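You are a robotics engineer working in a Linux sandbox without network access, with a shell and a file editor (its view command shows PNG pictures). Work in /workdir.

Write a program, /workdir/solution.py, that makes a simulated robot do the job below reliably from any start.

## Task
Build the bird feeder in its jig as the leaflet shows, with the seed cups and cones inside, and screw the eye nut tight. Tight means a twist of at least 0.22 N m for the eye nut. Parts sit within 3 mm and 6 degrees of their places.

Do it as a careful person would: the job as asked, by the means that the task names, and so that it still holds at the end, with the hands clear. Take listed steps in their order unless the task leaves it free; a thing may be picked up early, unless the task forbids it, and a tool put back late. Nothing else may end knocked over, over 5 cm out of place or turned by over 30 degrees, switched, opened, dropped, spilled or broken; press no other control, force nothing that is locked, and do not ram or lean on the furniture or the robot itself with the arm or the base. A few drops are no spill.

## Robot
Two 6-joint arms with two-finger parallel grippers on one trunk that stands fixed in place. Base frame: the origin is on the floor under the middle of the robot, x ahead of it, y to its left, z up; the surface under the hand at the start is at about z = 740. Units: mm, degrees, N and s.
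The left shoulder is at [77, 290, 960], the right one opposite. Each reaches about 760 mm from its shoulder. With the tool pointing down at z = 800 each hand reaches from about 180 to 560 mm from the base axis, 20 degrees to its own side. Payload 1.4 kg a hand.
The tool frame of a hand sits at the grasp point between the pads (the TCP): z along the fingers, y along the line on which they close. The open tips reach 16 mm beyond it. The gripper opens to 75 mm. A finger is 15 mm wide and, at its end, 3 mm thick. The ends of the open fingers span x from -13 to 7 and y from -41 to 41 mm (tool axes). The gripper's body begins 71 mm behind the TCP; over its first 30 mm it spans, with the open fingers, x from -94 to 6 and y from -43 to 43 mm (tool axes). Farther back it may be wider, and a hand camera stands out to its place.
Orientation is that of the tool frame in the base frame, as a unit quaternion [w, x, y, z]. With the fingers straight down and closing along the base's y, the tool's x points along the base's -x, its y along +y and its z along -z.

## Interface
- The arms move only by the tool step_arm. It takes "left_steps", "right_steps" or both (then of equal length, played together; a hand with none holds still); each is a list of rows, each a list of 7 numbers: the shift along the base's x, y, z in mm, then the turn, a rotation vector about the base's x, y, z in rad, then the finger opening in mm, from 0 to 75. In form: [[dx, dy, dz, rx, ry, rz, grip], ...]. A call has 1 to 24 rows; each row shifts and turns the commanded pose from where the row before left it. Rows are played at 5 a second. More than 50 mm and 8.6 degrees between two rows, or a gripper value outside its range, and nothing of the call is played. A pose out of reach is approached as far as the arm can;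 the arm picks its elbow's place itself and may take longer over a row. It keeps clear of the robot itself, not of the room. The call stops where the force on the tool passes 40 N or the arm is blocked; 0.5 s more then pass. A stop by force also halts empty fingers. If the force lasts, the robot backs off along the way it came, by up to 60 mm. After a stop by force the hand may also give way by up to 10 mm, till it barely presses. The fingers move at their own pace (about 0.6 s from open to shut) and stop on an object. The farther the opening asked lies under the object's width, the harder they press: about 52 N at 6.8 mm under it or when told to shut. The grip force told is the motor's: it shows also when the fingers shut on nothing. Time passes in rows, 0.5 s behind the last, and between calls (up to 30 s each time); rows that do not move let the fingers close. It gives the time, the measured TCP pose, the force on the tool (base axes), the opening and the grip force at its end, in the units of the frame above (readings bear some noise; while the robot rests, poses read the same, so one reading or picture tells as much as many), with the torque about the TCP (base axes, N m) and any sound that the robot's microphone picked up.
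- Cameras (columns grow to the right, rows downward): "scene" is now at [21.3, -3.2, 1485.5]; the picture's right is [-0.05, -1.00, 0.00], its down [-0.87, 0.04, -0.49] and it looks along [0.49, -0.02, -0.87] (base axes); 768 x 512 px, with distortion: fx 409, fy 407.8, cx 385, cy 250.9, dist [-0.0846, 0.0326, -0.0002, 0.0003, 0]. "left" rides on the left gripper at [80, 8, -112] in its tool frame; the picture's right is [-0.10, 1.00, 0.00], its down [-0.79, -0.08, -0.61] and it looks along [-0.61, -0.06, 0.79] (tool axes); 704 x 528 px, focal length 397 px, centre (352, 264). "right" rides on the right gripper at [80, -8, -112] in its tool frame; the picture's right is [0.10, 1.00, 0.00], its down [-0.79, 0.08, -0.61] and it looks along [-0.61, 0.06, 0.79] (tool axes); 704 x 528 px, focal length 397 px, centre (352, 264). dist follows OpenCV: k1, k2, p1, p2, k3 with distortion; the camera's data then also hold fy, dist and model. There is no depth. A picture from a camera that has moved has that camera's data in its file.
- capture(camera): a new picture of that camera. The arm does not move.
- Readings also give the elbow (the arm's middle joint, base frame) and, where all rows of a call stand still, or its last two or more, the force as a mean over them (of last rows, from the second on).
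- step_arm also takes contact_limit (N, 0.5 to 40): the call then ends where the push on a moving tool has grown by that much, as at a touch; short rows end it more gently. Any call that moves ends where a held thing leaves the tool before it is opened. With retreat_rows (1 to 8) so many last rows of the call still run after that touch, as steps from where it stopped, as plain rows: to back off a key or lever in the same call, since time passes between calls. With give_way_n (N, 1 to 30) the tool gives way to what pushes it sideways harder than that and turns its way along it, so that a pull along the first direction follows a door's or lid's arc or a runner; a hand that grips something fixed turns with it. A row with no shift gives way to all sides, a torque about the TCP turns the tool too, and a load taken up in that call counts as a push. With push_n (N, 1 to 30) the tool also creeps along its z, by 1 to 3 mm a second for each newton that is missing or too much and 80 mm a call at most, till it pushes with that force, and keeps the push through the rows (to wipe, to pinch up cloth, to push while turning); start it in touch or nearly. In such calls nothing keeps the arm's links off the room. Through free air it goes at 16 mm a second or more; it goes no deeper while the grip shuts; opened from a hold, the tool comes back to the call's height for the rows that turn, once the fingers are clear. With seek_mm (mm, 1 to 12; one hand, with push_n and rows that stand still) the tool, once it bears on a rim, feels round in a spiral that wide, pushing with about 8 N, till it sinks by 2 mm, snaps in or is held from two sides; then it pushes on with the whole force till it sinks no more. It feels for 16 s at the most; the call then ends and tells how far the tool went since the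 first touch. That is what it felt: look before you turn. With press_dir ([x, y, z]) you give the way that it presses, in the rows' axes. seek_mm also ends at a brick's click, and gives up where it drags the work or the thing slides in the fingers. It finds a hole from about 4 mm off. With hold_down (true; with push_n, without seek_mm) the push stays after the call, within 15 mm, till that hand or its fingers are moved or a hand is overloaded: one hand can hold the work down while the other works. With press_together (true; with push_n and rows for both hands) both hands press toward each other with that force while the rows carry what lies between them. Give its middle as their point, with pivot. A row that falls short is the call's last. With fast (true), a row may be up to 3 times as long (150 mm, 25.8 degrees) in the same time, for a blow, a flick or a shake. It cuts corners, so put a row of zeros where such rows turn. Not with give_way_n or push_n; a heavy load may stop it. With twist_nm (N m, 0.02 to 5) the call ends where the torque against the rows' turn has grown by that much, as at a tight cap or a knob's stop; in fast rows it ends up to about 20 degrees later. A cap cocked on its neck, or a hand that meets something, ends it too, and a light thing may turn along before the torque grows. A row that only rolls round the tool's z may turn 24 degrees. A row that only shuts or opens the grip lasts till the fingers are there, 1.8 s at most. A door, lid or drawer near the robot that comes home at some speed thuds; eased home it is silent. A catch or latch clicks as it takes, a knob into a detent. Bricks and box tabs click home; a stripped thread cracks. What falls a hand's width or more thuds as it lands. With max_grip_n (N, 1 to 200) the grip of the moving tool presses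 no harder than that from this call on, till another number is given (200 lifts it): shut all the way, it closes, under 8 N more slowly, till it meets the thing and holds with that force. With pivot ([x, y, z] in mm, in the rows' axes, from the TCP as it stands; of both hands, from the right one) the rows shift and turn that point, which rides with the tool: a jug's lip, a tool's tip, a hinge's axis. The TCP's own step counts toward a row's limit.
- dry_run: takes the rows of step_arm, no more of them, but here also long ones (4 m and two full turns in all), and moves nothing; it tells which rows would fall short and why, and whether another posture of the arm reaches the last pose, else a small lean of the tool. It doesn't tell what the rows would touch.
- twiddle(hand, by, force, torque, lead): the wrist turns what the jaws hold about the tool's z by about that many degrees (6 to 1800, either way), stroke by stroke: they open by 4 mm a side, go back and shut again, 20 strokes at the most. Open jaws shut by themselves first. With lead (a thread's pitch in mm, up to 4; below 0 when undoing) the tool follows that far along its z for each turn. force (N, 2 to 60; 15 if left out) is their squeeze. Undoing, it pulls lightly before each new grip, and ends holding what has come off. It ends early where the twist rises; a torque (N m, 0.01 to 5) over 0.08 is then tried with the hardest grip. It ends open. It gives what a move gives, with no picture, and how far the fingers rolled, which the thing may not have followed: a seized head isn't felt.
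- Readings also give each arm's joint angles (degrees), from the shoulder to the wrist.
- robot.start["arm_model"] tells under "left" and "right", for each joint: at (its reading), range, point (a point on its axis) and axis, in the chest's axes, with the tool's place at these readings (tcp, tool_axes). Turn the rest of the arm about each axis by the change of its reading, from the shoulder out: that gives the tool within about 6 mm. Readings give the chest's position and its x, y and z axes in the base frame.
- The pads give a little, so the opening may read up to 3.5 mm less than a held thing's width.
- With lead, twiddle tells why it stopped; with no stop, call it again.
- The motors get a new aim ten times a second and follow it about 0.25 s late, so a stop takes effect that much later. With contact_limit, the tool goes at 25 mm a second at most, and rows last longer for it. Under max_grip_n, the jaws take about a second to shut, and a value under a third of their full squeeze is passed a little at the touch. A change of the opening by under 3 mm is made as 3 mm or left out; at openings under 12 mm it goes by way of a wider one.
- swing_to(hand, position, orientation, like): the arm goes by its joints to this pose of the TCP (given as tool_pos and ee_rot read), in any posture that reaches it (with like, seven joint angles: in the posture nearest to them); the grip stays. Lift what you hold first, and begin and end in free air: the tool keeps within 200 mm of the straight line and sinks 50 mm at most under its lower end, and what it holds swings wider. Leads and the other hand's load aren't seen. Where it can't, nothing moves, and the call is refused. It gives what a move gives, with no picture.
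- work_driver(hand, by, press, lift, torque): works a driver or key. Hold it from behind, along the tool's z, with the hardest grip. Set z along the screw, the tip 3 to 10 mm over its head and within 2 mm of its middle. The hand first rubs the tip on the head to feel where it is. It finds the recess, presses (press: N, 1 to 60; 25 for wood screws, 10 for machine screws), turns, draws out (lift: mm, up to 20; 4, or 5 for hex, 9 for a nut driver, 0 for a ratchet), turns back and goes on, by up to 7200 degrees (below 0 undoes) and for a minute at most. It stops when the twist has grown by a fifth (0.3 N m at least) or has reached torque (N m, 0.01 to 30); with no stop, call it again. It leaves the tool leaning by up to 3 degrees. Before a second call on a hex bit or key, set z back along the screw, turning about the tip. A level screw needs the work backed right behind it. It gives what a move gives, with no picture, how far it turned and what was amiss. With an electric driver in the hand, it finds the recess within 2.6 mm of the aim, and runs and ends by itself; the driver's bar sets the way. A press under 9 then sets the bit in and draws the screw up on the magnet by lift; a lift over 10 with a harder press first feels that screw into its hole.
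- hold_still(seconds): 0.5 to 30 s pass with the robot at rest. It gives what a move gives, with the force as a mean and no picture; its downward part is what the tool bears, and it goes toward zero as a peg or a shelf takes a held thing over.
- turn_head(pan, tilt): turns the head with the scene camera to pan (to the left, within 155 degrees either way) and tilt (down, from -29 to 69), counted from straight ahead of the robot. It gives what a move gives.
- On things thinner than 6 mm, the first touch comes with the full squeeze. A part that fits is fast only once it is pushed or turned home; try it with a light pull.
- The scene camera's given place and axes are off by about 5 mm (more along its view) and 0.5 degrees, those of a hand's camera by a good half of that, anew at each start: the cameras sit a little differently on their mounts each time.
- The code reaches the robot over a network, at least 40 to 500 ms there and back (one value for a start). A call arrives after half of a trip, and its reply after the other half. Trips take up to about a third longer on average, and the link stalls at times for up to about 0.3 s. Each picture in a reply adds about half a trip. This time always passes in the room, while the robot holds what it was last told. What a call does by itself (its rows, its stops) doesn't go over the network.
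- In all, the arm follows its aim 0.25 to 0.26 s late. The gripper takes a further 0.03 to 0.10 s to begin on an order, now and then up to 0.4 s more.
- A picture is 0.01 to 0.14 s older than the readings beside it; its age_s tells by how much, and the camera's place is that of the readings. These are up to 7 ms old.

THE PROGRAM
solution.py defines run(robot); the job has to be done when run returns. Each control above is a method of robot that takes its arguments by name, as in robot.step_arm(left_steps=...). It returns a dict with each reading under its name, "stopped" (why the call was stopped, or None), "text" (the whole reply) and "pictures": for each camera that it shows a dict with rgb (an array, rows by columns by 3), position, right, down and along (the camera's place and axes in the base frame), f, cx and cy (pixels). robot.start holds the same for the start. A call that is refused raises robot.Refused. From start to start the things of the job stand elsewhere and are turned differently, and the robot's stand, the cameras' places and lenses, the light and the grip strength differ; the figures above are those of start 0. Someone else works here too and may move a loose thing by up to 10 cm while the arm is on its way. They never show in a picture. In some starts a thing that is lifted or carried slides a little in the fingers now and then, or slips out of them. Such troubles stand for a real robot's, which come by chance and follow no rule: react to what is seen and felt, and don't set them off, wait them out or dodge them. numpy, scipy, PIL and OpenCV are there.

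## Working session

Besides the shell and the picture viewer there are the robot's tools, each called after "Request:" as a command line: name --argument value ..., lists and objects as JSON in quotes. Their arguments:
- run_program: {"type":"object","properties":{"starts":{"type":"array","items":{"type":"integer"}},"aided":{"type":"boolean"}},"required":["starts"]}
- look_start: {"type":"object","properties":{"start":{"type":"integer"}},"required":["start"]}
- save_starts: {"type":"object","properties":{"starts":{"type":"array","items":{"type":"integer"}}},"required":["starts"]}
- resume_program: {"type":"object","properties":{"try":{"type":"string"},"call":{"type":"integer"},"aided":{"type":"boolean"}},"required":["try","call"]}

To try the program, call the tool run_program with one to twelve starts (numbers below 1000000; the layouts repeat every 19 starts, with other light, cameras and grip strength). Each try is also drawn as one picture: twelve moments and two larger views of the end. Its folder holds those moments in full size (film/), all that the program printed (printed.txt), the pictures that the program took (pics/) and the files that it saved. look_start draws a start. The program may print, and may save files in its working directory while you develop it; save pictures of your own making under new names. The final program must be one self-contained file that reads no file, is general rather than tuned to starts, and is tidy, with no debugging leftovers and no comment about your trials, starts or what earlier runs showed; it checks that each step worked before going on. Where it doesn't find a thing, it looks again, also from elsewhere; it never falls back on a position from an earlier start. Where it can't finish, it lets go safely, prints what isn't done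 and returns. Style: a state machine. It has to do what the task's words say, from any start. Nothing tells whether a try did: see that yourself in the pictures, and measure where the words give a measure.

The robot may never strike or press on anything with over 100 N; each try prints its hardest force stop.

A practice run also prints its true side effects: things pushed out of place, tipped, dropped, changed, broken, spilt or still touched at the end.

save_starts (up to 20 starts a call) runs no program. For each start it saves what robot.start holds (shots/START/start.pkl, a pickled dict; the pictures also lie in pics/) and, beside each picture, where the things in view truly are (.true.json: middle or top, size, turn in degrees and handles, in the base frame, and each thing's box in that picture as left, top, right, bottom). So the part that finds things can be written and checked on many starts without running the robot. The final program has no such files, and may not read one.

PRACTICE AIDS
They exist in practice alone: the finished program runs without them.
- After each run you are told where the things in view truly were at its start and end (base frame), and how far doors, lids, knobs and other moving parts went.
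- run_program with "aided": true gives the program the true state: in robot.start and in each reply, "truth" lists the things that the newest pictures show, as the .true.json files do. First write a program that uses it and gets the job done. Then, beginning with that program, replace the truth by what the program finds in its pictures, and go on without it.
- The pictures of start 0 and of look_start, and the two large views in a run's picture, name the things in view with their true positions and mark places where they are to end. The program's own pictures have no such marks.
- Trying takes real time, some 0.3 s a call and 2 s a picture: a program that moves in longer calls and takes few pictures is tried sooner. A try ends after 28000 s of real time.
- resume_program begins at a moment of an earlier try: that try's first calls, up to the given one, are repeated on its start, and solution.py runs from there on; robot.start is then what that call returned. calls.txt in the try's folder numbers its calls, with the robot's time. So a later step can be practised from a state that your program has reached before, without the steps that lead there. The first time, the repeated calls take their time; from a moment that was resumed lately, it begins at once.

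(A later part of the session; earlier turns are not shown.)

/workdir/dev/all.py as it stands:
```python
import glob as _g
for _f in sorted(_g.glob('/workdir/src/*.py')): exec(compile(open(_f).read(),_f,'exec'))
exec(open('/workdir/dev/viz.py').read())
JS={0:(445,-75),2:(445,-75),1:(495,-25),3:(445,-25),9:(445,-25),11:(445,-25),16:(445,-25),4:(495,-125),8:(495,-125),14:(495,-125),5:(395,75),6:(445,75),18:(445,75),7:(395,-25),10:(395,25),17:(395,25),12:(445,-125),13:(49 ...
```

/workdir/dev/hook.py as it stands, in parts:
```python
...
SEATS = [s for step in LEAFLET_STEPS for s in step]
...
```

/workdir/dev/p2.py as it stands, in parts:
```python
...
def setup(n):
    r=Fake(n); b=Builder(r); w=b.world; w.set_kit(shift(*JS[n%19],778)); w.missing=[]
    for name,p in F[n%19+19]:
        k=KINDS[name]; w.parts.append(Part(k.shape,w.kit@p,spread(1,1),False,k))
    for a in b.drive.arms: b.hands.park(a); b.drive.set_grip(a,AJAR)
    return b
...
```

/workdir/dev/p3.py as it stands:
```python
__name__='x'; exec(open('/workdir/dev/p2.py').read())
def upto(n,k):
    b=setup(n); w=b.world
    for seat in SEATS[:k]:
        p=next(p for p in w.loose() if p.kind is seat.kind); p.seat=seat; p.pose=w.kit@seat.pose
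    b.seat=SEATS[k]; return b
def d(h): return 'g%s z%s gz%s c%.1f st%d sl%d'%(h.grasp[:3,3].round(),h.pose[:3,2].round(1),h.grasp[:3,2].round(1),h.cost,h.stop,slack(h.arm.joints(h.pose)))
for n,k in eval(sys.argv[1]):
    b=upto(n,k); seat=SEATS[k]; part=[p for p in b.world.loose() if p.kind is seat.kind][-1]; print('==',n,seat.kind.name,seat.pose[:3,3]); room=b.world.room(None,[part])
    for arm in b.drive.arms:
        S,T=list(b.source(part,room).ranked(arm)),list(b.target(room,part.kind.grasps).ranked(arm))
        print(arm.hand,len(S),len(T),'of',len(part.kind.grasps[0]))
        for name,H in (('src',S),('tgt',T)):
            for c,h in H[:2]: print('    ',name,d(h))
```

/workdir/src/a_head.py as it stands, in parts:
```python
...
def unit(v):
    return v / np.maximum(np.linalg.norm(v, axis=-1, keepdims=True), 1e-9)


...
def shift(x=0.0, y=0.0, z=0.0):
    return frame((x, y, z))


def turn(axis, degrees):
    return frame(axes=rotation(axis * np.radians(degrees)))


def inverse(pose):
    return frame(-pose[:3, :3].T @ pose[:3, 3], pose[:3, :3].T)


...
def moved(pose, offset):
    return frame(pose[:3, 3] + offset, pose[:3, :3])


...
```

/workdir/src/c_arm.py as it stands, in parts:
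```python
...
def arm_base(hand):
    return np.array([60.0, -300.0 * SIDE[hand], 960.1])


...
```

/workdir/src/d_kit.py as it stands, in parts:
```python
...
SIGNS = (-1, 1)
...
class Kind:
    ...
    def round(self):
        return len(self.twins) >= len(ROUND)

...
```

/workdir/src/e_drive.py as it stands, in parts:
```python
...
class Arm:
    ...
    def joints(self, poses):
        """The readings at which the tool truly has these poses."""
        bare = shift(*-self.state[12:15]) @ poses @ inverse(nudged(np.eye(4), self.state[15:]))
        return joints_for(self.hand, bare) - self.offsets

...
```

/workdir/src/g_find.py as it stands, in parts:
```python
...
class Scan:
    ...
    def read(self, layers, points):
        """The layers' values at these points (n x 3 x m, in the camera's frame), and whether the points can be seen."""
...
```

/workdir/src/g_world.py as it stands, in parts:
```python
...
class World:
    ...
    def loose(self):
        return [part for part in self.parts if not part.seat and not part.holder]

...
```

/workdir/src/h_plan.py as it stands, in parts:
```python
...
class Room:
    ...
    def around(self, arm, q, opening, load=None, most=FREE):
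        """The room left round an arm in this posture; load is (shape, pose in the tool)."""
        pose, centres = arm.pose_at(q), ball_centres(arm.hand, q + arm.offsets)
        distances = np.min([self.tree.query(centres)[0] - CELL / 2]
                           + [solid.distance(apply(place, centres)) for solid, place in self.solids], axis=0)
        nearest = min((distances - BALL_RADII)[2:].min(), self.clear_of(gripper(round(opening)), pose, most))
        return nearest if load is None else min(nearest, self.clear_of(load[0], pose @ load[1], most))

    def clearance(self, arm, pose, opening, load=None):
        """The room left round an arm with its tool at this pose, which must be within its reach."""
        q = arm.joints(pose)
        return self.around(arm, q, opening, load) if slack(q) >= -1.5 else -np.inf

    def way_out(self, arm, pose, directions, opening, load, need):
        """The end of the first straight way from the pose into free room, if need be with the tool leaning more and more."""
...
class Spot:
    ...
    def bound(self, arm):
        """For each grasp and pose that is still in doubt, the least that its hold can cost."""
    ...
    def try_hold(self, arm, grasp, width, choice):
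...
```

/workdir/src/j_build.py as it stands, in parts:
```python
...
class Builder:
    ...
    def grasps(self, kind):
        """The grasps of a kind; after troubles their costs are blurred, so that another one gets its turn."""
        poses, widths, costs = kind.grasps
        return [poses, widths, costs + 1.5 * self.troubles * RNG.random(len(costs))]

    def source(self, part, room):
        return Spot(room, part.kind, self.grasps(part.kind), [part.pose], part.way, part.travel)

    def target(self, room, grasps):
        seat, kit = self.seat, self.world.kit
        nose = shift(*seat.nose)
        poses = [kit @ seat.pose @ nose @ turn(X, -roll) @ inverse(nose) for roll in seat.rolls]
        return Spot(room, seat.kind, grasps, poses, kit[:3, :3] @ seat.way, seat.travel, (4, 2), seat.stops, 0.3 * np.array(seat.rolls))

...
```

```bash
cd /workdir && cat src/f_vision.py src/g_find.py dev/viz.py; ls; ls runs | tail -8
```

```text
# ---------------------------------------------------------------- seeing

@dataclass(eq=False)
class Body:
    """A rigid thing: its shape, its pose, the covariance of that pose, and whether its edges are looked for."""
    shape: Shape
    pose: np.ndarray
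    cov: np.ndarray = None
    traced: bool = True


class View:
    """One picture, as from a pinhole camera whose pose is x right, y down, z along."""

    BINS = 8

    def __init__(self, picture):
        self.focal = np.array([picture["f"], picture.get("fy", picture["f"])], float)
        self.middle = np.array([picture["cx"], picture["cy"]], float)
        image = np.ascontiguousarray(picture["rgb"]).astype(np.float32)
        if "dist" in picture:
            matrix = np.array([[self.focal[0], 0, self.middle[0]], [0, self.focal[1], self.middle[1]], [0, 0, 1]])
            image = cv2.undistort(image, matrix, np.array(picture["dist"], float))
        self.rgb = image
        self.size = np.array(image.shape[1::-1])
        self.pose = self.told = picture_pose(picture)
        self.cov = None
        self.channels = cv2.GaussianBlur(image @ np.float32([[0.33, 0.9, -0.45], [0.34, -0.9, -0.45], [0.33, 0, 0.9]]),
                                         (0, 0), 0.7)
        self._maps = {}

    def project(self, points):
        local = (points - self.pose[:3, 3]) @ self.pose[:3, :3]
        return local[..., :2] / np.maximum(local[..., 2:], 1e-3) * self.focal + self.middle

    def rays(self, pixels):
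        flat = (np.atleast_2d(pixels) - self.middle) / self.focal
        return unit(np.c_[flat, np.ones(len(flat))] @ self.pose[:3, :3].T)

    def on_plane(self, pixels, height):
        rays = self.rays(pixels)
        return self.pose[:3, 3] + rays * ((height - self.pose[2, 3]) / rays[:, 2:])

    def inside(self, pixels, margin=4):
        return ((pixels > margin) & (pixels < self.size - margin)).all(-1)

    def pixel_motion(self, points):
        """How the points' pixels move as the points move: n x 2 x 3."""
        local = (points - self.pose[:3, 3]) @ self.pose[:3, :3]
        axes = self.pose[:3, :3].T
        return (axes[None, :2] - (local[:, :2] / local[:, 2:])[:, :, None] * axes[2]) \
            * (self.focal[None, :, None] / local[:, 2, None, None])

    def sample(self, image, pixels):
        if not pixels.size:
            return np.zeros((*pixels.shape[:-1], image.shape[2]), np.float32)
        flat = pixels.reshape(-1, pixels.shape[-2], 2).astype(np.float32) if pixels.ndim > 2 \
            else pixels[:, None].astype(np.float32)
        return cv2.remap(image, flat, None, cv2.INTER_LINEAR, borderMode=cv2.BORDER_REPLICATE) \
            .reshape(*pixels.shape[:-1], -1)

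    def edge_map(self, blur):
        """For each edge direction, how much edge lies near each pixel (0 to 255), less what is common there."""
        if not self._maps:
            smooth = cv2.GaussianBlur(self.channels, (0, 0), 0.7)
            gx, gy = cv2.Sobel(smooth, cv2.CV_32F, 1, 0, scale=0.125), cv2.Sobel(smooth, cv2.CV_32F, 0, 1, scale=0.125)
            ones = np.ones(3, np.float32)
            xx, yy, xy = (gx * gx) @ ones, (gy * gy) @ ones, (gx * gy) @ ones
            contrast = np.sqrt(xx + yy) / (smooth[..., 0] + 25)
            contrast = np.maximum(contrast - 0.8 * cv2.GaussianBlur(np.minimum(contrast, 0.04), (0, 0), 3), 0)
            strength = contrast / (contrast + 0.02)
            angle = np.arctan2(2 * xy, xx - yy)
            self._maps[0] = [np.uint8(255 * strength * np.maximum(np.cos(angle - 2 * np.pi * k / self.BINS), 0) ** 3)
                             for k in range(self.BINS)]
        if blur not in self._maps:
            self._maps[blur] = np.array([cv2.GaussianBlur(layer, (0, 0), blur) for layer in self._maps[0]])
        return self._maps[blur]

    def edge_scores(self, points, bins, blur):
        """For each set of edge points, how much edge of their directions lies there."""
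        return self.edge_at(self.project(points), bins, blur).mean(-1)

    def edge_at(self, pixels, bins, blur):
        column, row = ((pixels[..., k] + 0.5).astype(int).clip(0, self.size[k] - 1) for k in (0, 1))
        return self.edge_map(blur)[bins, row, column] * np.float32(blur ** 0.5 / 255)


def in_sight(eye, points, bodies):
    """Which of the points none of the bodies hides from the eye."""
    depth = np.linalg.norm(points - eye, axis=1)
    rays, seen = (points - eye) / depth[:, None], np.ones(len(points), bool)
    for body in bodies:
        near = rays_near(eye, rays, apply(body.pose, body.shape.centre), body.shape.radius)
        near = near[seen[near]]
        if len(near):
            axes = body.pose[:3, :3]
            seen[near] = body.shape.cast((eye - body.pose[:3, 3]) @ axes, rays[near] @ axes) > depth[near] - 0.2
    return seen


def shown_edges(view, bodies, traced, pitch):
    """The edge points of the traced bodies that the view should show, some pitch pixels apart: place, tangent, owner."""
    eye, columns = view.pose[:3, 3], [np.zeros((0, 10))]
    for index, body in enumerate(bodies):
        if body.traced if traced is None else body in traced:
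            place, tangent, out, first, second, smooth, length, rank = body.shape.outline
            sight = place - (eye - body.pose[:3, 3]) @ body.pose[:3, :3]
            seen = length * np.linalg.norm(np.cross(tangent, sight), axis=1) * view.focal[0] / (sight ** 2).sum(1)
            keep = (rank * pitch < seen) & (~smooth | ((first * sight).sum(1) * (second * sight).sum(1) < 0))
            keep &= view.inside(view.project(apply(body.pose, place)))
            columns.append(np.c_[place[keep], tangent[keep], np.full(keep.sum(), index),
                                 apply(body.pose, place[keep] + 0.3 * out[keep])])
    table = np.vstack(columns)
    table = table[in_sight(eye, table[:, 7:], bodies)]
    return table[:, :3], table[:, 3:6], table[:, 6].astype(int)


class Trace:
    """The model edges that a view should show, as points in their bodies' frames."""

    def __init__(self, view, bodies, traced=None, pitch=4.0, edges=None):
        self.view, self.bodies = view, bodies
        self.place, self.tangent, self.owner = edges or shown_edges(view, bodies, traced, pitch)
        self.update()

    def update(self):
        poses = np.array([body.pose for body in self.bodies])[self.owner]
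        self.points = np.einsum("nij,nj->ni", poses[:, :3, :3], self.place) + poses[:, :3, 3]
        self.pixels = self.view.project(self.points)
        self.motion = self.view.pixel_motion(self.points)
        self.along = unit(np.einsum("nij,njk,nk->ni", self.motion, poses[:, :3, :3], self.tangent))
        self.across = self.along[:, ::-1] * (-1, 1)

    def of(self, bodies):
        return np.isin(self.owner, [i for i, body in enumerate(self.bodies) if body in bodies])

    def bins(self):
        return (np.arctan2(self.across[:, 1], self.across[:, 0]) / np.pi * View.BINS).round().astype(int) % View.BINS

    def jacobian(self, origin):
        """Pixel motion for a twist of the points about the origin: n x 2 x 6."""
        return np.concatenate([self.motion, np.cross((self.points - origin)[:, None], self.motion)], axis=2)

    def measure(self, reach):
        """Finds the picture's edges across each model edge: their offsets and how clear they are."""
        steps = np.arange(-reach - 2, reach + 3)
        grid = self.pixels[:, None] + steps[:, None] * self.across[:, None]
        profile = sum(self.view.sample(self.view.channels, grid + k * self.along[:, None]) for k in (-1.5, 0, 1.5)) / 3
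        slope = np.linalg.norm(profile[:, 2:] - profile[:, :-2], axis=2) / 2
        before, here, after = slope[:, :-2], slope[:, 1:-1], slope[:, 2:]
        contrast = np.maximum(here - 0.6, 0) / (profile[:, 2:-2, 0] + 25)
        self.clarity = np.where((here >= before) & (here > after), contrast ** 2 / (contrast ** 2 + 0.018 ** 2), 0)
        self.offsets = steps[2:-2] + 0.5 * (after - before) / np.maximum(2 * here - before - after, 1e-6)
        self.anchor, self.normal = self.pixels.copy(), self.across.copy()
        return self

    def match(self, width):
        """For each point, the offset to the likeliest edge and the weight that it deserves."""
        offsets = self.offsets - ((self.pixels - self.anchor) * self.normal).sum(1)[:, None]
        likely = self.clarity * np.exp(-0.5 * (offsets / width) ** 2)
        rows, best = np.arange(len(offsets)), likely.argmax(1)
        return offsets[rows, best], likely[rows, best] ** 2 / (likely.sum(1) + 0.05)

    def support(self, bodies=None):
        """How well the picture's edges bear the model out (0 to 1), and over how many points."""
        chosen = np.ones(len(self.owner), bool) if bodies is None else self.of(bodies)
        if not chosen.any():
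            return 0.0, 0
        return self.match(1.0)[1][chosen].mean(), int(chosen.sum())


def search(traces, movers, origin, cov, count=1500):
    """The twist about the origin, drawn from cov, that lays the movers' edges best on those of the pictures."""
    root = np.linalg.cholesky(cov + 1e-12 * np.eye(6))
    sets = []
    for trace in traces:
        chosen = np.flatnonzero(trace.of(movers))
        if len(chosen) > 5:
            chosen = chosen[np.linspace(0, len(chosen) - 1, min(len(chosen), 260)).astype(int)]
            sets.append((trace.view, trace.pixels[chosen].astype(np.float32),
                         (trace.jacobian(origin)[chosen] @ root).reshape(-1, 6).astype(np.float32), trace.bins()[chosen]))
    if not sets:
        return np.zeros(6)
    stacked = np.vstack([motion for _, _, motion, _ in sets])
    values, vectors = np.linalg.eigh(2 * stacked.T @ stacked / len(stacked))
    draws = np.vstack([np.zeros(6), 1.2 * RNG.standard_normal((count, 6))])
    widest = np.sqrt(values[-1])
    for blur in [b for b in (8, 4) if widest > 1.5 * b] + [2, 2, 1, 1]:
        score = -0.002 * (draws ** 2).sum(1)
        for view, pixels, motion, bins in sets:
            tried = pixels + (draws.astype(np.float32) @ motion.T).reshape(len(draws), -1, 2)
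            score += view.edge_at(tried, bins, blur).sum(1) * 2 / len(stacked)
        best = draws[np.argsort(-score)[:count // 40]]
        step = 1 / np.sqrt(values / (0.5 * blur) ** 2 + 4)
        draws = np.vstack([best, np.repeat(best, 20, 0) + (RNG.standard_normal((20 * len(best), 6)) * step) @ vectors.T])
    return root @ best[0]


def adjust(traces, free, widths=(3, 2, 1.4, 1, 0.8, 0.8), ties=(), priors=None):
    """Moves the free views and bodies till the edges agree; returns the covariance of each.

    A tie (a, b, pose of b in a, covariance) holds two of them together.
    """
    slots = {item: slice(6 * k, 6 * k + 6) for k, item in enumerate(free)}
    priors = priors or {item: item.pose for item in free}
    for trace in traces:
        trace.update()
    traces = [trace for trace in traces if len(trace.owner)]
    for trace in traces:
        trace.measure(int(2.5 * widths[0]) + 1)
    for width in widths:
        information, pull = 1e-9 * np.eye(6 * len(free)), np.zeros(6 * len(free))
        for item, slot in slots.items():
            if item.cov is not None:
                weight = np.linalg.inv(item.cov)
                information[slot, slot] += weight
                pull[slot] += weight @ twist_between(item.pose, priors[item])
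        for a, b, relative, cov in ties:
            rows = np.zeros((6, len(pull)))
            rows[:, slots[b]] = np.eye(6)
            if a in slots:
                rows[:, slots[a]] = -lever(b.pose[:3, 3] - a.pose[:3, 3])
            weighted = rows.T @ np.linalg.inv(cov)
            information += weighted @ rows
            pull += weighted @ twist_between(b.pose, a.pose @ relative)
        for trace in traces:
            offset, weight = trace.match(width)
            rows, across = np.zeros((len(offset), len(pull))), np.einsum("ni,nij->nj", trace.normal, trace.motion)
            for item, slot in slots.items():
                chosen, sign = (slice(None), -1) if item is trace.view else (trace.of([item]), 1)
                rows[chosen, slot] = sign * np.c_[across[chosen], np.cross(trace.points[chosen] - item.pose[:3, 3], across[chosen])]
            weighted = rows.T * (weight / width ** 2)
            information += weighted @ rows
            pull += weighted @ offset
        cov = np.linalg.inv(information)
        step = cov @ pull
        for item, slot in slots.items():
            item.pose = nudged(item.pose, step[slot])
        for trace in traces:
            trace.update()
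    return {item: cov[slot, slot] for item, slot in slots.items()}



# ---------------------------------------------------------------- finding loose parts

@dataclass(eq=False)
class Part(Body):
    """A part of the kit.

    It is free after the travel against the way; it has a seat once it is in, and a holder while it is carried.
    """
    kind: Kind = None
    travel: float = 0.0
    way: tuple = (0, 0, -1)
    seat: Seat = None
    holder: Arm = None
    in_hand: np.ndarray = None
    play: np.ndarray = None
    width: float = 0.0


def likeness(features, tones):
    return np.max([np.exp(-0.5 * (((features - np.float32(mean)) / np.float32(size)) ** 2).sum(-1)) for mean, size in tones], axis=0)


def tone_features(view):
    logs = np.log(cv2.GaussianBlur(view.rgb, (0, 0), 0.8) + 8)
    light = logs.mean(2)
    busy = cv2.GaussianBlur(abs(light - cv2.GaussianBlur(light, (0, 0), 2)), (0, 0), 2)
    return np.dstack([logs[..., 0] - logs[..., 1], logs[..., 1] - logs[..., 2], busy])


class Scan:
    """What a located picture shows besides the bodies that are known."""

    def __init__(self, view, tint):
        self.view, self.bodies, self.maps = view, [], {}
        self.features = tone_features(view) - tint
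        self.plain = likeness(self.features, BACKGROUND)
        angles = 2 * np.pi * np.arange(View.BINS) / View.BINS
        self.lines = np.einsum("khw,kc->hwc", view.edge_map(0.5), np.float32([np.cos(angles), np.sin(angles)]).T / 360)
        self.depth = np.full(view.size[::-1], np.inf, np.float32)
        self.free = np.ones(view.size[::-1], np.float32)

    def copy(self, parts):
        """The same scan with these parts known too."""
        twin = copy.copy(self)
        twin.lines, twin.free = self.lines.copy(), self.free.copy()
        twin.explain([Body(part.shape, part.pose) for part in parts])
        return twin

    def explain(self, bodies):
        """Takes these bodies' edges and colours out of what is to be searched."""
        view, eye = self.view, self.view.pose[:3, 3]
        self.bodies, self.maps = self.bodies + bodies, {}
        columns, rows = np.meshgrid(*[np.arange(1.5, size, 4) for size in view.size])
        rays, depth = view.rays(np.c_[columns.ravel(), rows.ravel()]), np.full(columns.size, np.inf, np.float32)
        for body in bodies:
            if body.shape is not MAT:
                near, axes = rays_near(eye, rays, apply(body.pose, body.shape.centre), body.shape.radius), body.pose[:3, :3]
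< truncated lines 303-306 >
...ilate(np.isfinite(depth).astype(np.uint8), np.ones((5, 5))) > 0] = 0
        known = np.zeros(view.size[::-1], np.uint8)
        column, row = Trace(view, self.bodies, [body for body in bodies if body.traced], 1).pixels.round().astype(int).T
        known[row, column] = 1
        self.lines[cv2.dilate(known, np.ones((5, 5))) > 0] = 0

    def sharpness(self, points):
        """In how many pixels a square millimetre shows at each of the points."""
        pixels, depth = self.view.project(points), np.linalg.norm(points - self.view.pose[:3, 3], axis=1)
        column, row = pixels.astype(int).clip(0, self.view.size - 1).T
        return self.view.inside(pixels, 15) * (depth < self.depth[row, column] + 4) * (self.view.focal[0] / depth) ** 2

    def layers(self, kind, blur):
        """For each pixel: the edge direction (doubled), how well the colour suits the kind, and the free depth."""
        if (kind, blur) not in self.maps:
            colour = np.log((likeness(self.features, kind.tones) + 0.1) / (0.7 * self.plain + 0.16)) / 2
            colour = np.minimum(colour, self.free)
            self.maps[kind, blur] = cv2.copyMakeBorder(
                np.dstack([cv2.GaussianBlur(self.lines, (0, 0), blur) * blur ** 0.7, cv2.GaussianBlur(colour, (0, 0), blur),
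                           self.depth])[2:-2, 2:-2], 2, 2, 2, 2, cv2.BORDER_CONSTANT, value=0).astype(np.float32)
        return self.maps[kind, blur]

    def read(self, layers, points):
        """The layers' values at these points (n x 3 x m, in the camera's frame), and whether the points can be seen."""
        view = self.view
        flat = points[:, :2] / np.maximum(points[:, 2:], 1)
        column, row = ((flat[:, k] * float(view.focal[k]) + float(view.middle[k]) + 0.5).clip(0, view.size[k] - 1).astype(np.int32)
                       for k in (0, 1))
        values = layers.reshape(-1, 4)[row * int(view.size[0]) + column]
        return values, (points ** 2).sum(1) < (values[..., 3] + 4) ** 2, flat

    def score(self, kind, poses, blur):
        """How strongly the picture speaks for a part of this kind at each of the poses; blur is in mm."""
        place, direction, first, second, smooth, inner = kind.template
        local = (inverse(self.view.pose) @ poses).astype(np.float32)
        axes, origin = local[:, :3, :3], local[:, :3, 3:]
        scale = self.view.focal[0] / max(self.view.pose[2, 3] - TABLE_HEIGHT, 150) / 1.15
        layers = self.layers(kind, max(round(blur * scale), 1))
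        values, seen, _ = self.read(layers, axes @ inner.T.astype(np.float32) + origin)
        scores = (values[..., 2] * seen).mean(1)
        rows = np.flatnonzero(seen.any(1))
        axes, origin = axes[rows], origin[rows]
        eye = -(origin.transpose(0, 2, 1) @ axes)[:, 0]
        facing = [(eye @ normal.T - (place * normal).sum(1)) / np.linalg.norm(eye, axis=1, keepdims=True) for normal in (first, second)]
        shown = np.where(smooth, abs(facing[0] + facing[1]) < 0.55, np.where(facing[0] * facing[1] < 0, 1, 0.4 * (facing[0] > 0)))
        values, seen, flat = self.read(layers, axes @ place.T + origin)
        heading = axes @ direction.T
        dx, dy = (heading[:, k] - flat[:, k] * heading[:, 2] for k in (0, 1))
        length = np.sqrt(dx * dx + dy * dy) + 1e-6
        agreement = (values[..., 0] * (dx * dx - dy * dy) + values[..., 1] * 2 * dx * dy) / length * np.where(smooth, 1, -1)
        scores[rows] += 1.5 * (shown * seen * (agreement - 0.12 * length)).sum(1) / (shown * length).sum(1)
        return scores * min(scale, 1.0) ** 0.5


class Floor:
    """The heights of the table and of what is known to lie on it."""

    def __init__(self, kit, bodies):
        self.corner = kit[:2, 3] - (320, 800)
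        cells = self.corner + 4 * np.stack(np.meshgrid(range(200), range(400), indexing="ij"), -1)
        on_mat = MAT.distance(apply(inverse(kit), np.c_[cells.reshape(-1, 2), np.full(80000, kit[2, 3] + MAT_TOP - 1)])) < 0
        self.heights = np.where(on_mat, MAT_TOP, TABLE_TOP).reshape(200, 400) + kit[2, 3]
        for body in bodies:
            points = apply(body.pose, body.shape.skin)
            np.maximum.at(self.heights, self.cells(points), points[:, 2])

    def cells(self, points):
        return tuple(((points[..., k] - self.corner[k]) / 4).round().astype(int).clip(0, size - 1) for k, size in enumerate((200, 400)))

    def settle(self, kind, rest, places, headings):
        """The poses in which a part comes to rest on what lies under it."""
        poses = np.tile(np.eye(4), (len(places), 1, 1))
        poses[:, :3, :3] = Rotation.from_rotvec(np.outer(headings, Z)).as_matrix()
        poses[:, :2, 3] = places[:, :2]
        lying = rest @ shift(*-kind.shape.centre)
        skin = apply(lying, kind.shape.skin)
        under = skin[skin[:, 2] < skin[:, 2].min() + 3]
        under = under[np.linspace(0, len(under) - 1, 40).astype(int)]
        heights = self.heights[self.cells(under @ poses[:, :3, :3].transpose(0, 2, 1) + poses[:, None, :3, 3])] - under[:, 2]
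        slopes = np.linspace(-0.2, 0.2, 17) if kind.long else np.zeros(1)
        lifts = (heights[:, None] - slopes[:, None] * under[:, 0]).max(2) + 4 * abs(slopes)
        poses[:, 2, 3] = lifts.min(1) - 4 * abs(slopes[lifts.argmin(1)])
        poses[:, :3, :3] = poses[:, :3, :3] @ Rotation.from_rotvec(np.outer(-slopes[lifts.argmin(1)], Y)).as_matrix()
        return poses @ lying

    def free_places(self, kind, rests, kit):
        """Poses in which a part can be laid on the mat well away from all else, each with a cost."""
        level = self.heights - kit[2, 3] - MAT_TOP
        to_things, to_edge = (4 * cv2.distanceTransform(np.uint8(free), cv2.DIST_L2, 5) for free in (level < 1, level > -1))
        grid = apply(kit, np.array(list(itertools.product(range(-175, 140, 15), range(-390, 400, 15), [0]))))
        found = []
        for rank, rest in enumerate(rests):
            lying = rest @ shift(*-kind.shape.centre)
            skin = apply(lying, kind.shape.skin)
            rim = skin[ConvexHull(skin[:, :2]).vertices]
            rim = np.vstack([rim[::len(rim) // 12 + 1] * share for share in (1, 0.75, 0.5, 0.25)])
            for heading in (0,) if kind.round and not rank else range(0, 360, 30):
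                cells = self.cells(grid[:, None] + apply(turn(Z, heading), rim))
                spare = np.minimum(to_things[cells].min(1), 8 * to_edge[cells].min(1))
                costs = np.where(spare > 18, 8 * np.exp(-spare / 30) + 3 * (rank > 0), np.inf)
                while costs.min() < np.inf:
                    x, y, _ = grid[costs.argmin()]
                    found.append((costs.min(), shift(x, y, kit[2, 3] + MAT_TOP - skin[:, 2].min()) @ turn(Z, heading) @ lying))
                    costs[np.linalg.norm(grid[:, :2] - (x, y), axis=1) < (40 if kind.round and not rank else 150)] = np.inf
        return found


def resting_doubt(kind, pose):
    """The covariance of a part's pose when it was found lying there."""
    long = kind.long
    axis = np.outer(pose[:3, 0], pose[:3, 0]) * long
    cov = np.diag(np.r_[3, 3, 1.5 + 2 * long, np.radians([2, 2, 10 - 7 * long])] ** 2)
    cov[3:, 3:] += axis * np.radians(9) ** 2
    return cov


def guesses(scans, floor, kind, rest, places):
    """The likeliest poses for a part that lies in this way with its middle near one of the places, each with its score."""
    middles = np.c_[places[:, :2], floor.heights[floor.cells(places)] + np.ptp(apply(rest, kind.shape.skin)[:, 2]) / 2]
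    appeal = np.zeros(len(places))
    for scan in scans:
        values, seen, _ = scan.read(scan.layers(kind, 3), apply(inverse(scan.view.pose), middles).T[None])
        appeal += (seen * values[..., 2])[0]
    spots = middles[np.argsort(-appeal - 0.25 * RNG.gumbel(size=len(appeal)))[:500]]
    spots = np.repeat(spots, 8 if kind.long else 4, 0)
    headings = RNG.uniform(0, 2 * np.pi, len(spots))
    for blur in (5, 4, 3, 2, 1.5, 1.5):
        poses = floor.settle(kind, rest, spots, headings)
        scores = sum(scan.score(kind, poses, blur) for scan in scans)
        order, best = np.argsort(-scores), []
        while len(order) and len(best) < 20:
            near = np.linalg.norm(spots[order, :2] - spots[order[0], :2], axis=1) < 0.6 * kind.shape.radius + 8
            best += list(np.resize(order[near][:4], 4))
            order = order[~near]
        draws = RNG.standard_normal((25 * len(best), 4)) * (np.arange(25 * len(best))[:, None] % 25 > 0)
        spots, headings = np.repeat(spots[best], 25, 0), np.repeat(headings[best], 25)
        spots[:, :2] += blur * (0.7 * draws[:, :2] + 0.03 * kind.shape.radius * draws[:, 3:] * np.c_[np.cos(headings), np.sin(headings)])
        headings += draws[:, 2] * blur / kind.shape.radius * RNG.choice((1, 1, 5), len(spots))
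    return [(scores[k], poses[k]) for k in best[::4]]


def fitted(scans, kind, pose):
    """A guess brought onto the pictures' edges: how strongly they speak for it, and the part."""
    part = Part(kind.shape, pose, resting_doubt(kind, pose), False, kind)
    for widths in ((2.5, 1.8, 1.3), (1.3, 1, 1)):
        traces = [Trace(scan.view, [*scan.bodies, part], [part], 2) for scan in scans]
        cov = adjust(traces, [part], widths, priors={part: pose})[part]
    part.cov = cov + spread(1, 1.5)
    shares, counts = np.array([trace.support() for trace in traces]).T
    scores = [scan.score(kind, part.pose[None], 1.2)[0] for scan in scans]
    return sum(scores) + 2 * (shares - 0.35) @ counts / max(counts.max(), 1), part


def seeds_on_top(scans, pose):
    """Whether the top of a cup at this pose looks more like seeds than its bottom does."""
    disc, evidence = SPHERE * (10, 10, 0), 0
    for scan, (height, sign) in itertools.product(scans, ((37, 1), (0, -1))):
        points, eye = apply(pose @ shift(z=height), disc), scan.view.pose[:3, 3]
        pixels, sight = scan.view.project(points), eye - points[0]
        yellow = scan.view.sample(scan.features, pixels)[:, 1] - np.mean([mean[1] for mean, _ in PAPER])
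        seen = in_sight(eye, points, scan.bodies) & scan.view.inside(pixels)
        evidence += sign * max(sign * sight @ pose[:3, 2], 0) / (sight @ sight) * (seen * yellow.clip(-0.1, 0.1)).mean()
    return evidence >= 0


def edge_fits(scans, floor, kind, centre, rest, headings):
    """The poses near this centre in which a part's exact edges fit best, the best first."""
    options = []
    for heading in headings:
        pose = floor.settle(kind, rest, centre[None], np.array([heading]))[0]
        body, middle = Body(kind.shape, pose, resting_doubt(kind, pose)), apply(pose, kind.shape.centre)
        traces = [Trace(scan.view, [*scan.bodies, body], [body], 2) for scan in scans]
        twist = search(traces, [body], middle, lever(middle - pose[:3, 3]) @ body.cov @ lever(middle - pose[:3, 3]).T + spread((4, 4, 1), 0), 400)
        body.pose = nudged(pose, lever(pose[:3, 3] - middle) @ twist)
        adjust(traces, [body], (2, 1.4, 1, 1))
        shares, counts = np.array([trace.support() for trace in traces]).T
        options.append((shares @ counts / max(counts.sum(), 1), body.pose))
    return [pose for _, pose in sorted(options, key=lambda option: -option[0])]


def odd_roll(part):
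    """How unusually a long part lies, from 0 (flat on a face) to 1 (upside down)."""
    up = np.abs(part.pose[2, 1:3])
    return 1.0 if part.pose[2, 2] < -0.7 and part.kind is not SLAT else up.min()


def refound(scans, lost):
    """The score and the part that the pictures show best near where one was last known to be."""
    body = Body(lost.shape, lost.pose)
    traces = [Trace(scan.view, [*scan.bodies, body], [body], 2) for scan in scans]
    score, part = fitted(scans, lost.kind, nudged(lost.pose, search(traces, [body], lost.pose[:3, 3], spread(5, 5))))
    part.travel, part.way = lost.travel, lost.way
    return score, part


def best_guess(scans, floor, kind, places, lost):
    """The score and the part of this kind that the pictures show best, near the places or near one that was lost."""
    found = sorted((guess for rest in kind.rests for guess in guesses(scans, floor, kind, rest, places)), key=lambda guess: -guess[0])
    fits = sorted((fitted(scans, kind, pose) for _, pose in found[:16 if kind is NUT else 6]), key=lambda fit: -fit[0])
    centres = np.array([apply(part.pose, kind.shape.centre) for _, part in fits])
    if kind is NUT:
        apart = [centre for k, centre in enumerate(centres) if (np.linalg.norm(centres[:k] - centre, axis=1) > 12).all()]
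        fits += [fitted(scans, kind, pose) for centre in apart[:4] for rest in kind.rests
                 for pose in edge_fits(scans, floor, kind, centre, rest, np.radians(range(0, 360, 24)))[:3]]
    elif kind.long:
        heading = np.arctan2(*fits[0][1].pose[1::-1, 0])
        fits += [fitted(scans, kind, pose) for rest in kind.rests for pose in edge_fits(scans, floor, kind, centres[0], rest, [heading] * 3)]
    score, part = max(fits, key=lambda fit: fit[0] * (1 - 0.25 * kind.long * odd_roll(fit[1])))
    score, part = max([(score, part)] + [refound(scans, each) for each in lost if each.kind is kind], key=lambda fit: fit[0])
    for scan in scans:
        scan.maps.clear()
    if kind is CUP and part.pose[2, 2] < 0.7 and not seeds_on_top(scans, part.pose):
        part.pose = part.pose @ shift(z=36) @ turn(X, 180)
    return score, part
import json,glob,pickle,time,os,sys
np.set_printoptions(precision=2, suppress=True, linewidth=200)
def load(f):
    c=json.load(open(f[:-4]+'.json')); c['rgb']=cv2.imread(f)[...,::-1]; return c
def overlay(view,bodies,s=2,crop=None,traced=None,pitch=2,label=None):
    tr=Trace(view,bodies,traced,pitch)
    x0,y0,x1,y1=crop or (0,0,*view.size)
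    im=view.rgb[y0:y1,x0:x1,::-1]; im=(im/np.percentile(im,99.5)).clip(0,1)**.8*255
    im=cv2.resize(im.astype(np.uint8),None,fx=s,fy=s,interpolation=cv2.INTER_CUBIC)
    for p in tr.pixels:
        q=((p-(x0,y0)+.5)*s-.5).round().astype(int)
        if 0<=q[0]<im.shape[1] and 0<=q[1]<im.shape[0]: im[q[1],q[0]]=(255,255,0)
    if label: cv2.putText(im,label,(4,14),0,.5,(0,255,255),1)
    return im
def stack(ims,out='/workdir/pics/z.png',n=1):
    h=max(i.shape[0] for i in ims); w=max(i.shape[1] for i in ims)
    ims=[cv2.copyMakeBorder(i,0,(h-i.shape[0]) if n>1 else 0,0,w-i.shape[1],0) for i in ims]
    while len(ims)%n: ims.append(ims[0]*0)
    cv2.imwrite(out,np.vstack([np.hstack(ims[i:i+n]) for i in range(0,len(ims),n)]))
def run_log(d):
    L=pickle.load(open(d+'/log.pkl','rb')); fs=sorted(f for f in glob.glob(d+'/pics/*.png') if not os.path.basename(f).startswith('000'))
    fs.sort(key=lambda f:int(os.path.basename(f).split('_')[0]))
    L['pic']=dict(zip([c[0] for c in L['calls'] if c[1]=='capture'],fs)); return L
__pycache__
bak
dev
pics
runs
shots
solution.py
src
start0
survey
016_start41
017_start41
017_start45
018_start41
018_start45
019_start38
019_start50
019_start56
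```

View /workdir/start0/pics/000_scene.png

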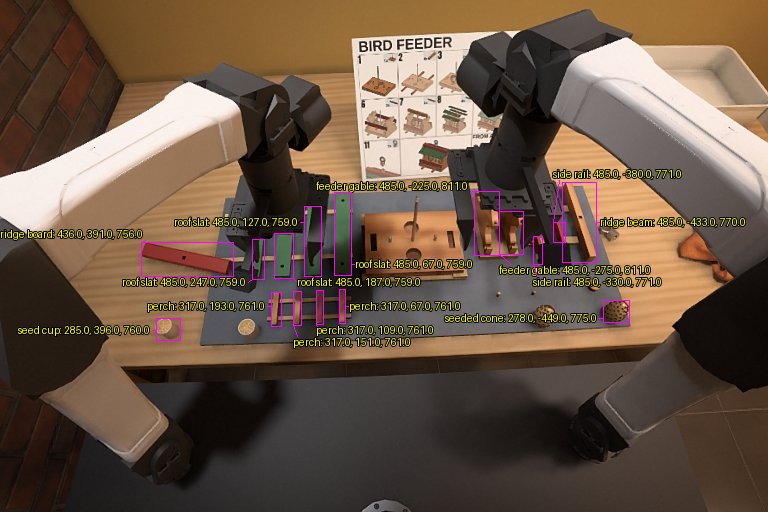

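```bash
cd /workdir && export OMP_NUM_THREADS=1 && (timeout 500 python3 dev/p3.py "[(12,16),(12,15),(12,14),(12,13)]" > /tmp/a.txt 2>&1 &) ; timeout 500 python3 dev/p3.py "[(5,0),(13,0),(9,1),(1,1)]" 2>&1; sleep 5; cat /tmp/a.txt
```

```text
== 5 perch [ 81. -45. -10.]
left 6 36 of 576
     src g[  4.   0. -10.] z[-0.2 -0.  -1. ] gz[0.2 0.  1. ] c3.7 st0 sl35
     src g[ 4.  0. 10.] z[-0.2  0.  -1. ] gz[ 0.2  0.  -1. ] c3.7 st0 sl35
     tgt g[ 2.  0. -5.] z[ 0.3 -0.  -0.9] gz[0.3 0.  0.9] c1.7 st0 sl49
     tgt g[2. 0. 5.] z[ 0.3  0.  -0.9] gz[ 0.3  0.  -0.9] c1.7 st0 sl49
right 0 38 of 576
     tgt g[ 1.  0. -5.] z[ 0.5 -0.  -0.9] gz[0.5 0.  0.9] c3.5 st0 sl49
     tgt g[1. 0. 5.] z[ 0.5  0.  -0.9] gz[ 0.5  0.  -0.9] c3.5 st0 sl49
== 13 perch [ 81. -45. -10.]
left 34 0 of 576
     src g[ 6.  0. -6.] z[ 0. -0. -1.] gz[0. 0. 1.] c3.2 st0 sl50
     src g[6. 0. 6.] z[-0.  0. -1.] gz[ 0.  0. -1.] c3.2 st0 sl50
right 0 0 of 576
== 9 perch [ 81.  45. -10.]
left 16 16 of 576
     src g[ 6.  0. -6.] z[ 0. -0. -1.] gz[0. 0. 1.] c3.2 st0 sl38
     src g[6. 0. 6.] z[-0.  0. -1.] gz[ 0.  0. -1.] c3.2 st0 sl38
     tgt g[ 1.  0. -5.] z[ 0.5 -0.  -0.9] gz[0.5 0.  0.9] c3.5 st0 sl46
     tgt g[1. 0. 5.] z[ 0.5  0.  -0.9] gz[ 0.5  0.  -0.9] c3.5 st0 sl46
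right 0 12 of 576
     tgt g[ 1.  0. -5.] z[ 0.5 -0.  -0.9] gz[0.5 0.  0.9] c4.5 st0 sl33
     tgt g[1. 0. 5.] z[ 0.5  0.  -0.9] gz[ 0.5  0.  -0.9] c4.5 st0 sl33
== 1 perch [ 81.  45. -10.]
left 38 0 of 576
     src g[ 6.  0. -6.] z[ 0. -0. -1.] gz[0. 0. 1.] c3.2 st0 sl51
     src g[6. 0. 6.] z[-0.  0. -1.] gz[ 0.  0. -1.] c3.2 st0 sl51
right 0 0 of 576
```

```bash
cd /workdir && sleep 20; cat /tmp/a.txt; cat > dev/p4.py <<'E'
# why do holds fail: python3 dev/p4.py "[(n,k,'tgt'|'src')]"
__name__='x'; exec(open('/workdir/dev/p2.py').read())
import collections
def upto(n,k):
    b=setup(n); w=b.world
    for seat in SEATS[:k]:
        p=next(p for p in w.loose() if p.kind is seat.kind); p.seat=seat; p.pose=w.kit@seat.pose
    b.seat=SEATS[k]; return b
def why(self, arm, grasp, width, choice):
    part, room = self.poses[choice], self.room
    pose, travel = part @ grasp, self.travel - self.stops[choice] + 4
    if room.clearance(arm, pose, width + 2 * self.gaps[-1]) < self.need: return 'at'
    least = min(room.clearance(arm, moved(pose, -self.way * step), width) for step in np.linspace(0, travel, int(travel / 12) + 2))
    if least < self.need: return 'travel'
    back, home = -pose[:3, 2], unit((arm_base(arm.hand) - pose[:3, 3]) * (1, 1, 0))
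    corner = moved(pose, -self.way * travel)
    loaded = room.way_out(arm, corner, (Z - self.way, Z, Z + home, Z + back, back, *(Z + 2 * s * X for s in SIGNS)), width, (self.kind.shape, inverse(grasp)), self.need - 0.3)
    if loaded is None: return 'loaded'
    return 'ok' if self.try_hold(arm,grasp,width,choice) else 'empty'
if len(sys.argv)>1:
  for n,k,which,strays in eval(sys.argv[1]):
    b=upto(n,k); seat=SEATS[k]; part=[p for p in b.world.loose() if p.kind is seat.kind][-1]; print('==',n,seat.kind.name,seat.pose[:3,3],which); room=b.world.room(None,[part]+([] if strays else b.world.strays()))
    S=b.target(room,part.kind.grasps) if which=='tgt' else b.source(part,room)
    for arm in b.drive.arms:
        B=S.bound(arm); C=collections.defaultdict(list)
        for i,c in zip(*np.nonzero(np.isfinite(B))):
            C[why(S,arm,S.grasps[0][i],S.grasps[1][i],c)].append((B[i,c],i,c))
        print(arm.hand,{k:len(v) for k,v in C.items()})
        for k,v in C.items():
            c,i,j=min(v); T=S.poses[j]@S.grasps[0][i]; print('    ',k,'%.1f'%c,'g',S.grasps[0][i][:3,3],'z',T[:3,2],'x',T[:3,0],'q',arm.joints(T).round())
E
export OMP_NUM_THREADS=1; timeout 500 python3 dev/p4.py "[(13,0,'tgt',0),(1,1,'tgt',0),(13,0,'tgt',1)]"
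```

```text
== 13 perch [ 81. -45. -10.] tgt
left {'at': 56}
     at 0.8 g [30.81  0.    7.34] z [ 0.64 -0.   -0.77] x [-0.77 -0.   -0.64] q [ 38.  60.  67.  20. 113.  31.]
right {'at': 80}
     at 0.6 g [29.43  0.   -8.41] z [ 0.5  -0.   -0.87] x [-0.87 -0.   -0.5 ] q [ 32.  61.  61.  32. 106.  29.]
== 1 perch [ 81.  45. -10.] tgt
left {'at': 80}
     at 0.6 g [29.43  0.   -8.41] z [ 0.5  -0.   -0.87] x [-0.87 -0.   -0.5 ] q [ 32.  61.  61.  32. 106.  29.]
right {'at': 56}
     at 0.8 g [30.81  0.    7.34] z [ 0.64 -0.   -0.77] x [-0.77 -0.   -0.64] q [ 38.  60.  67.  20. 113.  31.]
== 13 perch [ 81. -45. -10.] tgt
left {'at': 56}
     at 0.8 g [30.81  0.    7.34] z [ 0.64 -0.   -0.77] x [-0.77 -0.   -0.64] q [ 38.  60.  67.  20. 113.  31.]
right {'at': 80}
     at 0.6 g [29.43  0.   -8.41] z [ 0.5  -0.   -0.87] x [-0.87 -0.   -0.5 ] q [ 32.  61.  61.  32. 106.  29.]
```

```bash
cd /workdir && cat /tmp/a.txt; cat > /tmp/q.py <<'E'
import sys; sys.argv=sys.argv[:1]
exec(open('/workdir/dev/p4.py').read())
b=upto(13,0); w=b.world; room=w.room(None,w.loose()); seat=SEATS[0]
for arm in b.drive.arms:
  print(arm.hand)
  for px in (-8,-4,0,5,12):
    row=[]
    for lean in (20,25,30,35,40,45):
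      for depth in (10,):
        T=w.kit@seat.pose@shift(px)@turn(Y,180-lean)@shift(2.5-.2*depth,0,-depth)
        row.append('%d: cl%.1f j3 %d/%d/%d'%(lean,room.around(arm,arm.joints(T),14),arm.joints(T)[2],arm.joints(moved(T,24*X))[2],arm.joints(moved(T,28*X))[2]))
    print(px,' | '.join(row))
E
export OMP_NUM_THREADS=1; python3 /tmp/q.py
```

```text
== 12 roof slat [-51.31   0.    90.04]
left 298 6 of 829
     src g[ 1.  0. -8.] z[ 0.  0. -1.] gz[0. 0. 1.] c1.6 st0 sl30
     src g[-1.  0. -8.] z[ 0. -0. -1.] gz[0. 0. 1.] c1.6 st0 sl30
     tgt g[ 38.   0. -14.] z[ 0.4 -0.  -0.9] gz[0. 0. 1.] c6.9 st6 sl19
     tgt g[38. -0. 14.] z[ 0.4  0.  -0.9] gz[ 0.  0. -1.] c6.9 st6 sl19
right 8 16 of 829
     src g[49. -0.  9.] z[ 0.8 -0.  -0.6] gz[-0.8  0.  -0.6] c3.5 st0 sl5
     src g[49.  0. -9.] z[ 0.8 -0.  -0.6] gz[-0.8  0.   0.6] c3.5 st0 sl5
     tgt g[ -0.   0. -14.] z[ 0.4  0.  -0.9] gz[0. 0. 1.] c6.7 st6 sl50
     tgt g[  0.  -0. -14.] z[ 0.4 -0.  -0.9] gz[0. 0. 1.] c6.7 st6 sl50
== 12 roof slat [-20.71   0.   102.41]
left 298 284 of 829
     src g[ 1.  0. -8.] z[ 0.  0. -1.] gz[0. 0. 1.] c1.6 st0 sl30
     src g[-1.  0. -8.] z[ 0. -0. -1.] gz[0. 0. 1.] c1.6 st0 sl30
     tgt g[40. -0. 14.] z[ 0.4 -0.2 -0.9] gz[-0.2  0.  -1. ] c2.6 st0 sl33
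     tgt g[ 40.   0. -14.] z[ 0.4 -0.2 -0.9] gz[-0.2  0.   1. ] c2.6 st0 sl33
right 8 454 of 829
     src g[49. -0.  9.] z[ 0.8 -0.  -0.6] gz[-0.8  0.  -0.6] c3.5 st0 sl5
     src g[49.  0. -9.] z[ 0.8 -0.  -0.6] gz[-0.8  0.   0.6] c3.5 st0 sl5
     tgt g[ 20.  -0. -14.] z[ 0.4 -0.  -0.9] gz[0. 0. 1.] c2.2 st0 sl45
     tgt g[20.  0. 14.] z[ 0.4  0.  -0.9] gz[ 0.  0. -1.] c2.2 st0 sl45
== 12 roof slat [ 20.71   0.   102.41]
left 298 16 of 829
     src g[ 1.  0. -8.] z[ 0.  0. -1.] gz[0. 0. 1.] c1.6 st0 sl30
     src g[-1.  0. -8.] z[ 0. -0. -1.] gz[0. 0. 1.] c1.6 st0 sl30
     tgt g[30.  0. -8.] z[-0.1 -0.8 -0.6] gz[-0.8  0.   0.6] c11.6 st6 sl25
     tgt g[30. -0.  8.] z[-0.1 -0.8 -0.6] gz[-0.8  0.  -0.6] c11.6 st6 sl25
right 8 74 of 829
     src g[49. -0.  9.] z[ 0.8 -0.  -0.6] gz[-0.8  0.  -0.6] c3.5 st0 sl5
     src g[49.  0. -9.] z[ 0.8 -0.  -0.6] gz[-0.8  0.   0.6] c3.5 st0 sl5
     tgt g[25.  0. 13.] z[-0.2  0.3 -0.9] gz[-0.3  0.  -0.9] c10.3 st6 sl9
     tgt g[ 25.  -0. -13.] z[-0.2  0.3 -0.9] gz[-0.3  0.   0.9] c10.3 st6 sl9
== 12 roof slat [51.31  0.   90.04]
left 298 156 of 829
     src g[ 1.  0. -8.] z[ 0.  0. -1.] gz[0. 0. 1.] c1.6 st0 sl30
     src g[-1.  0. -8.] z[ 0. -0. -1.] gz[0. 0. 1.] c1.6 st0 sl30
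     tgt g[ 8.  0. -2.] z[-0.1 -0.9 -0.3] gz[-0.9  0.   0.3] c2.8 st0 sl20
     tgt g[-8.  0. -2.] z[-0.1 -0.9 -0.3] gz[0.9 0.  0.3] c2.8 st0 sl20
right 8 418 of 829
     src g[49. -0.  9.] z[ 0.8 -0.  -0.6] gz[-0.8  0.  -0.6] c3.5 st0 sl5
     src g[49.  0. -9.] z[ 0.8 -0.  -0.6] gz[-0.8  0.   0.6] c3.5 st0 sl5
     tgt g[12.  0. -2.] z[-0.1  0.9 -0.3] gz[0.9 0.  0.3] c3.2 st0 sl10
     tgt g[12.  0.  2.] z[-0.1  0.9 -0.3] gz[ 0.9  0.  -0.3] c3.2 st0 sl10
left
-8 20: cl14.0 j3 -9/-26/-29 | 25: cl13.6 j3 5/-10/-13 | 30: cl-3.6 j3 32/4/1 | 35: cl-10.2 j3 49/31/25 | 40: cl-11.0 j3 60/48/45 | 45: cl-5.7 j3 68/59/57
-4 20: cl14.0 j3 -12/-29/-31 | 25: cl14.0 j3 2/-13/-16 | 30: cl-2.2 j3 28/1/0 | 35: cl-9.3 j3 47/25/13 | 40: cl-11.7 j3 58/45/43 | 45: cl-7.5 j3 67/57/55
0 20: cl14.0 j3 -15/-31/-34 | 25: cl14.0 j3 0/-16/-18 | 30: cl-1.8 j3 20/0/-3 | 35: cl-8.1 j3 44/13/10 | 40: cl-12.2 j3 56/43/40 | 45: cl-10.1 j3 65/55/53
5 20: cl14.0 j3 -18/-35/-38 | 25: cl14.0 j3 -3/-19/-22 | 30: cl7.1 j3 11/-4/-6 | 35: cl-6.9 j3 41/10/7 | 40: cl-13.3 j3 54/39/35 | 45: cl-13.0 j3 63/52/50
12 20: cl14.0 j3 -23/-40/-43 | 25: cl14.0 j3 -7/-24/-27 | 30: cl14.0 j3 6/-8/-11 | 35: cl-4.8 j3 35/5/3 | 40: cl-13.8 j3 50/32/28 | 45: cl-16.4 j3 60/48/46
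right
-8 20: cl12.9 j3 7/-8/-11 | 25: cl-1.9 j3 37/6/3 | 30: cl-3.6 j3 53/36/32 | 35: cl-10.2 j3 63/52/49 | 40: cl-11.0 j3 72/62/60 | 45: cl-14.6 j3 79/71/69
-4 20: cl11.9 j3 4/-11/-14 | 25: cl-1.8 j3 33/3/1 | 30: cl-2.2 j3 50/32/26 | 35: cl-9.3 j3 62/49/47 | 40: cl-11.7 j3 70/60/59 | 45: cl-12.8 j3 78/69/68
0 20: cl10.9 j3 2/-14/-17 | 25: cl-0.6 j3 28/1/-1 | 30: cl-1.8 j3 48/26/13 | 35: cl-8.1 j3 60/47/44 | 40: cl-11.9 j3 69/59/57 | 45: cl-10.6 j3 77/68/66
5 20: cl10.0 j3 -1/-18/-21 | 25: cl3.9 j3 17/-2/-5 | 30: cl2.5 j3 45/12/10 | 35: cl-6.0 j3 57/43/40 | 40: cl-11.5 j3 67/56/54 | 45: cl-10.6 j3 75/66/64
12 20: cl8.9 j3 -6/-23/-26 | 25: cl13.3 j3 9/-7/-9 | 30: cl8.5 j3 39/8/5 | 35: cl-2.3 j3 54/38/34 | 40: cl-9.9 j3 64/52/50 | 45: cl-11.7 j3 72/63/61
```

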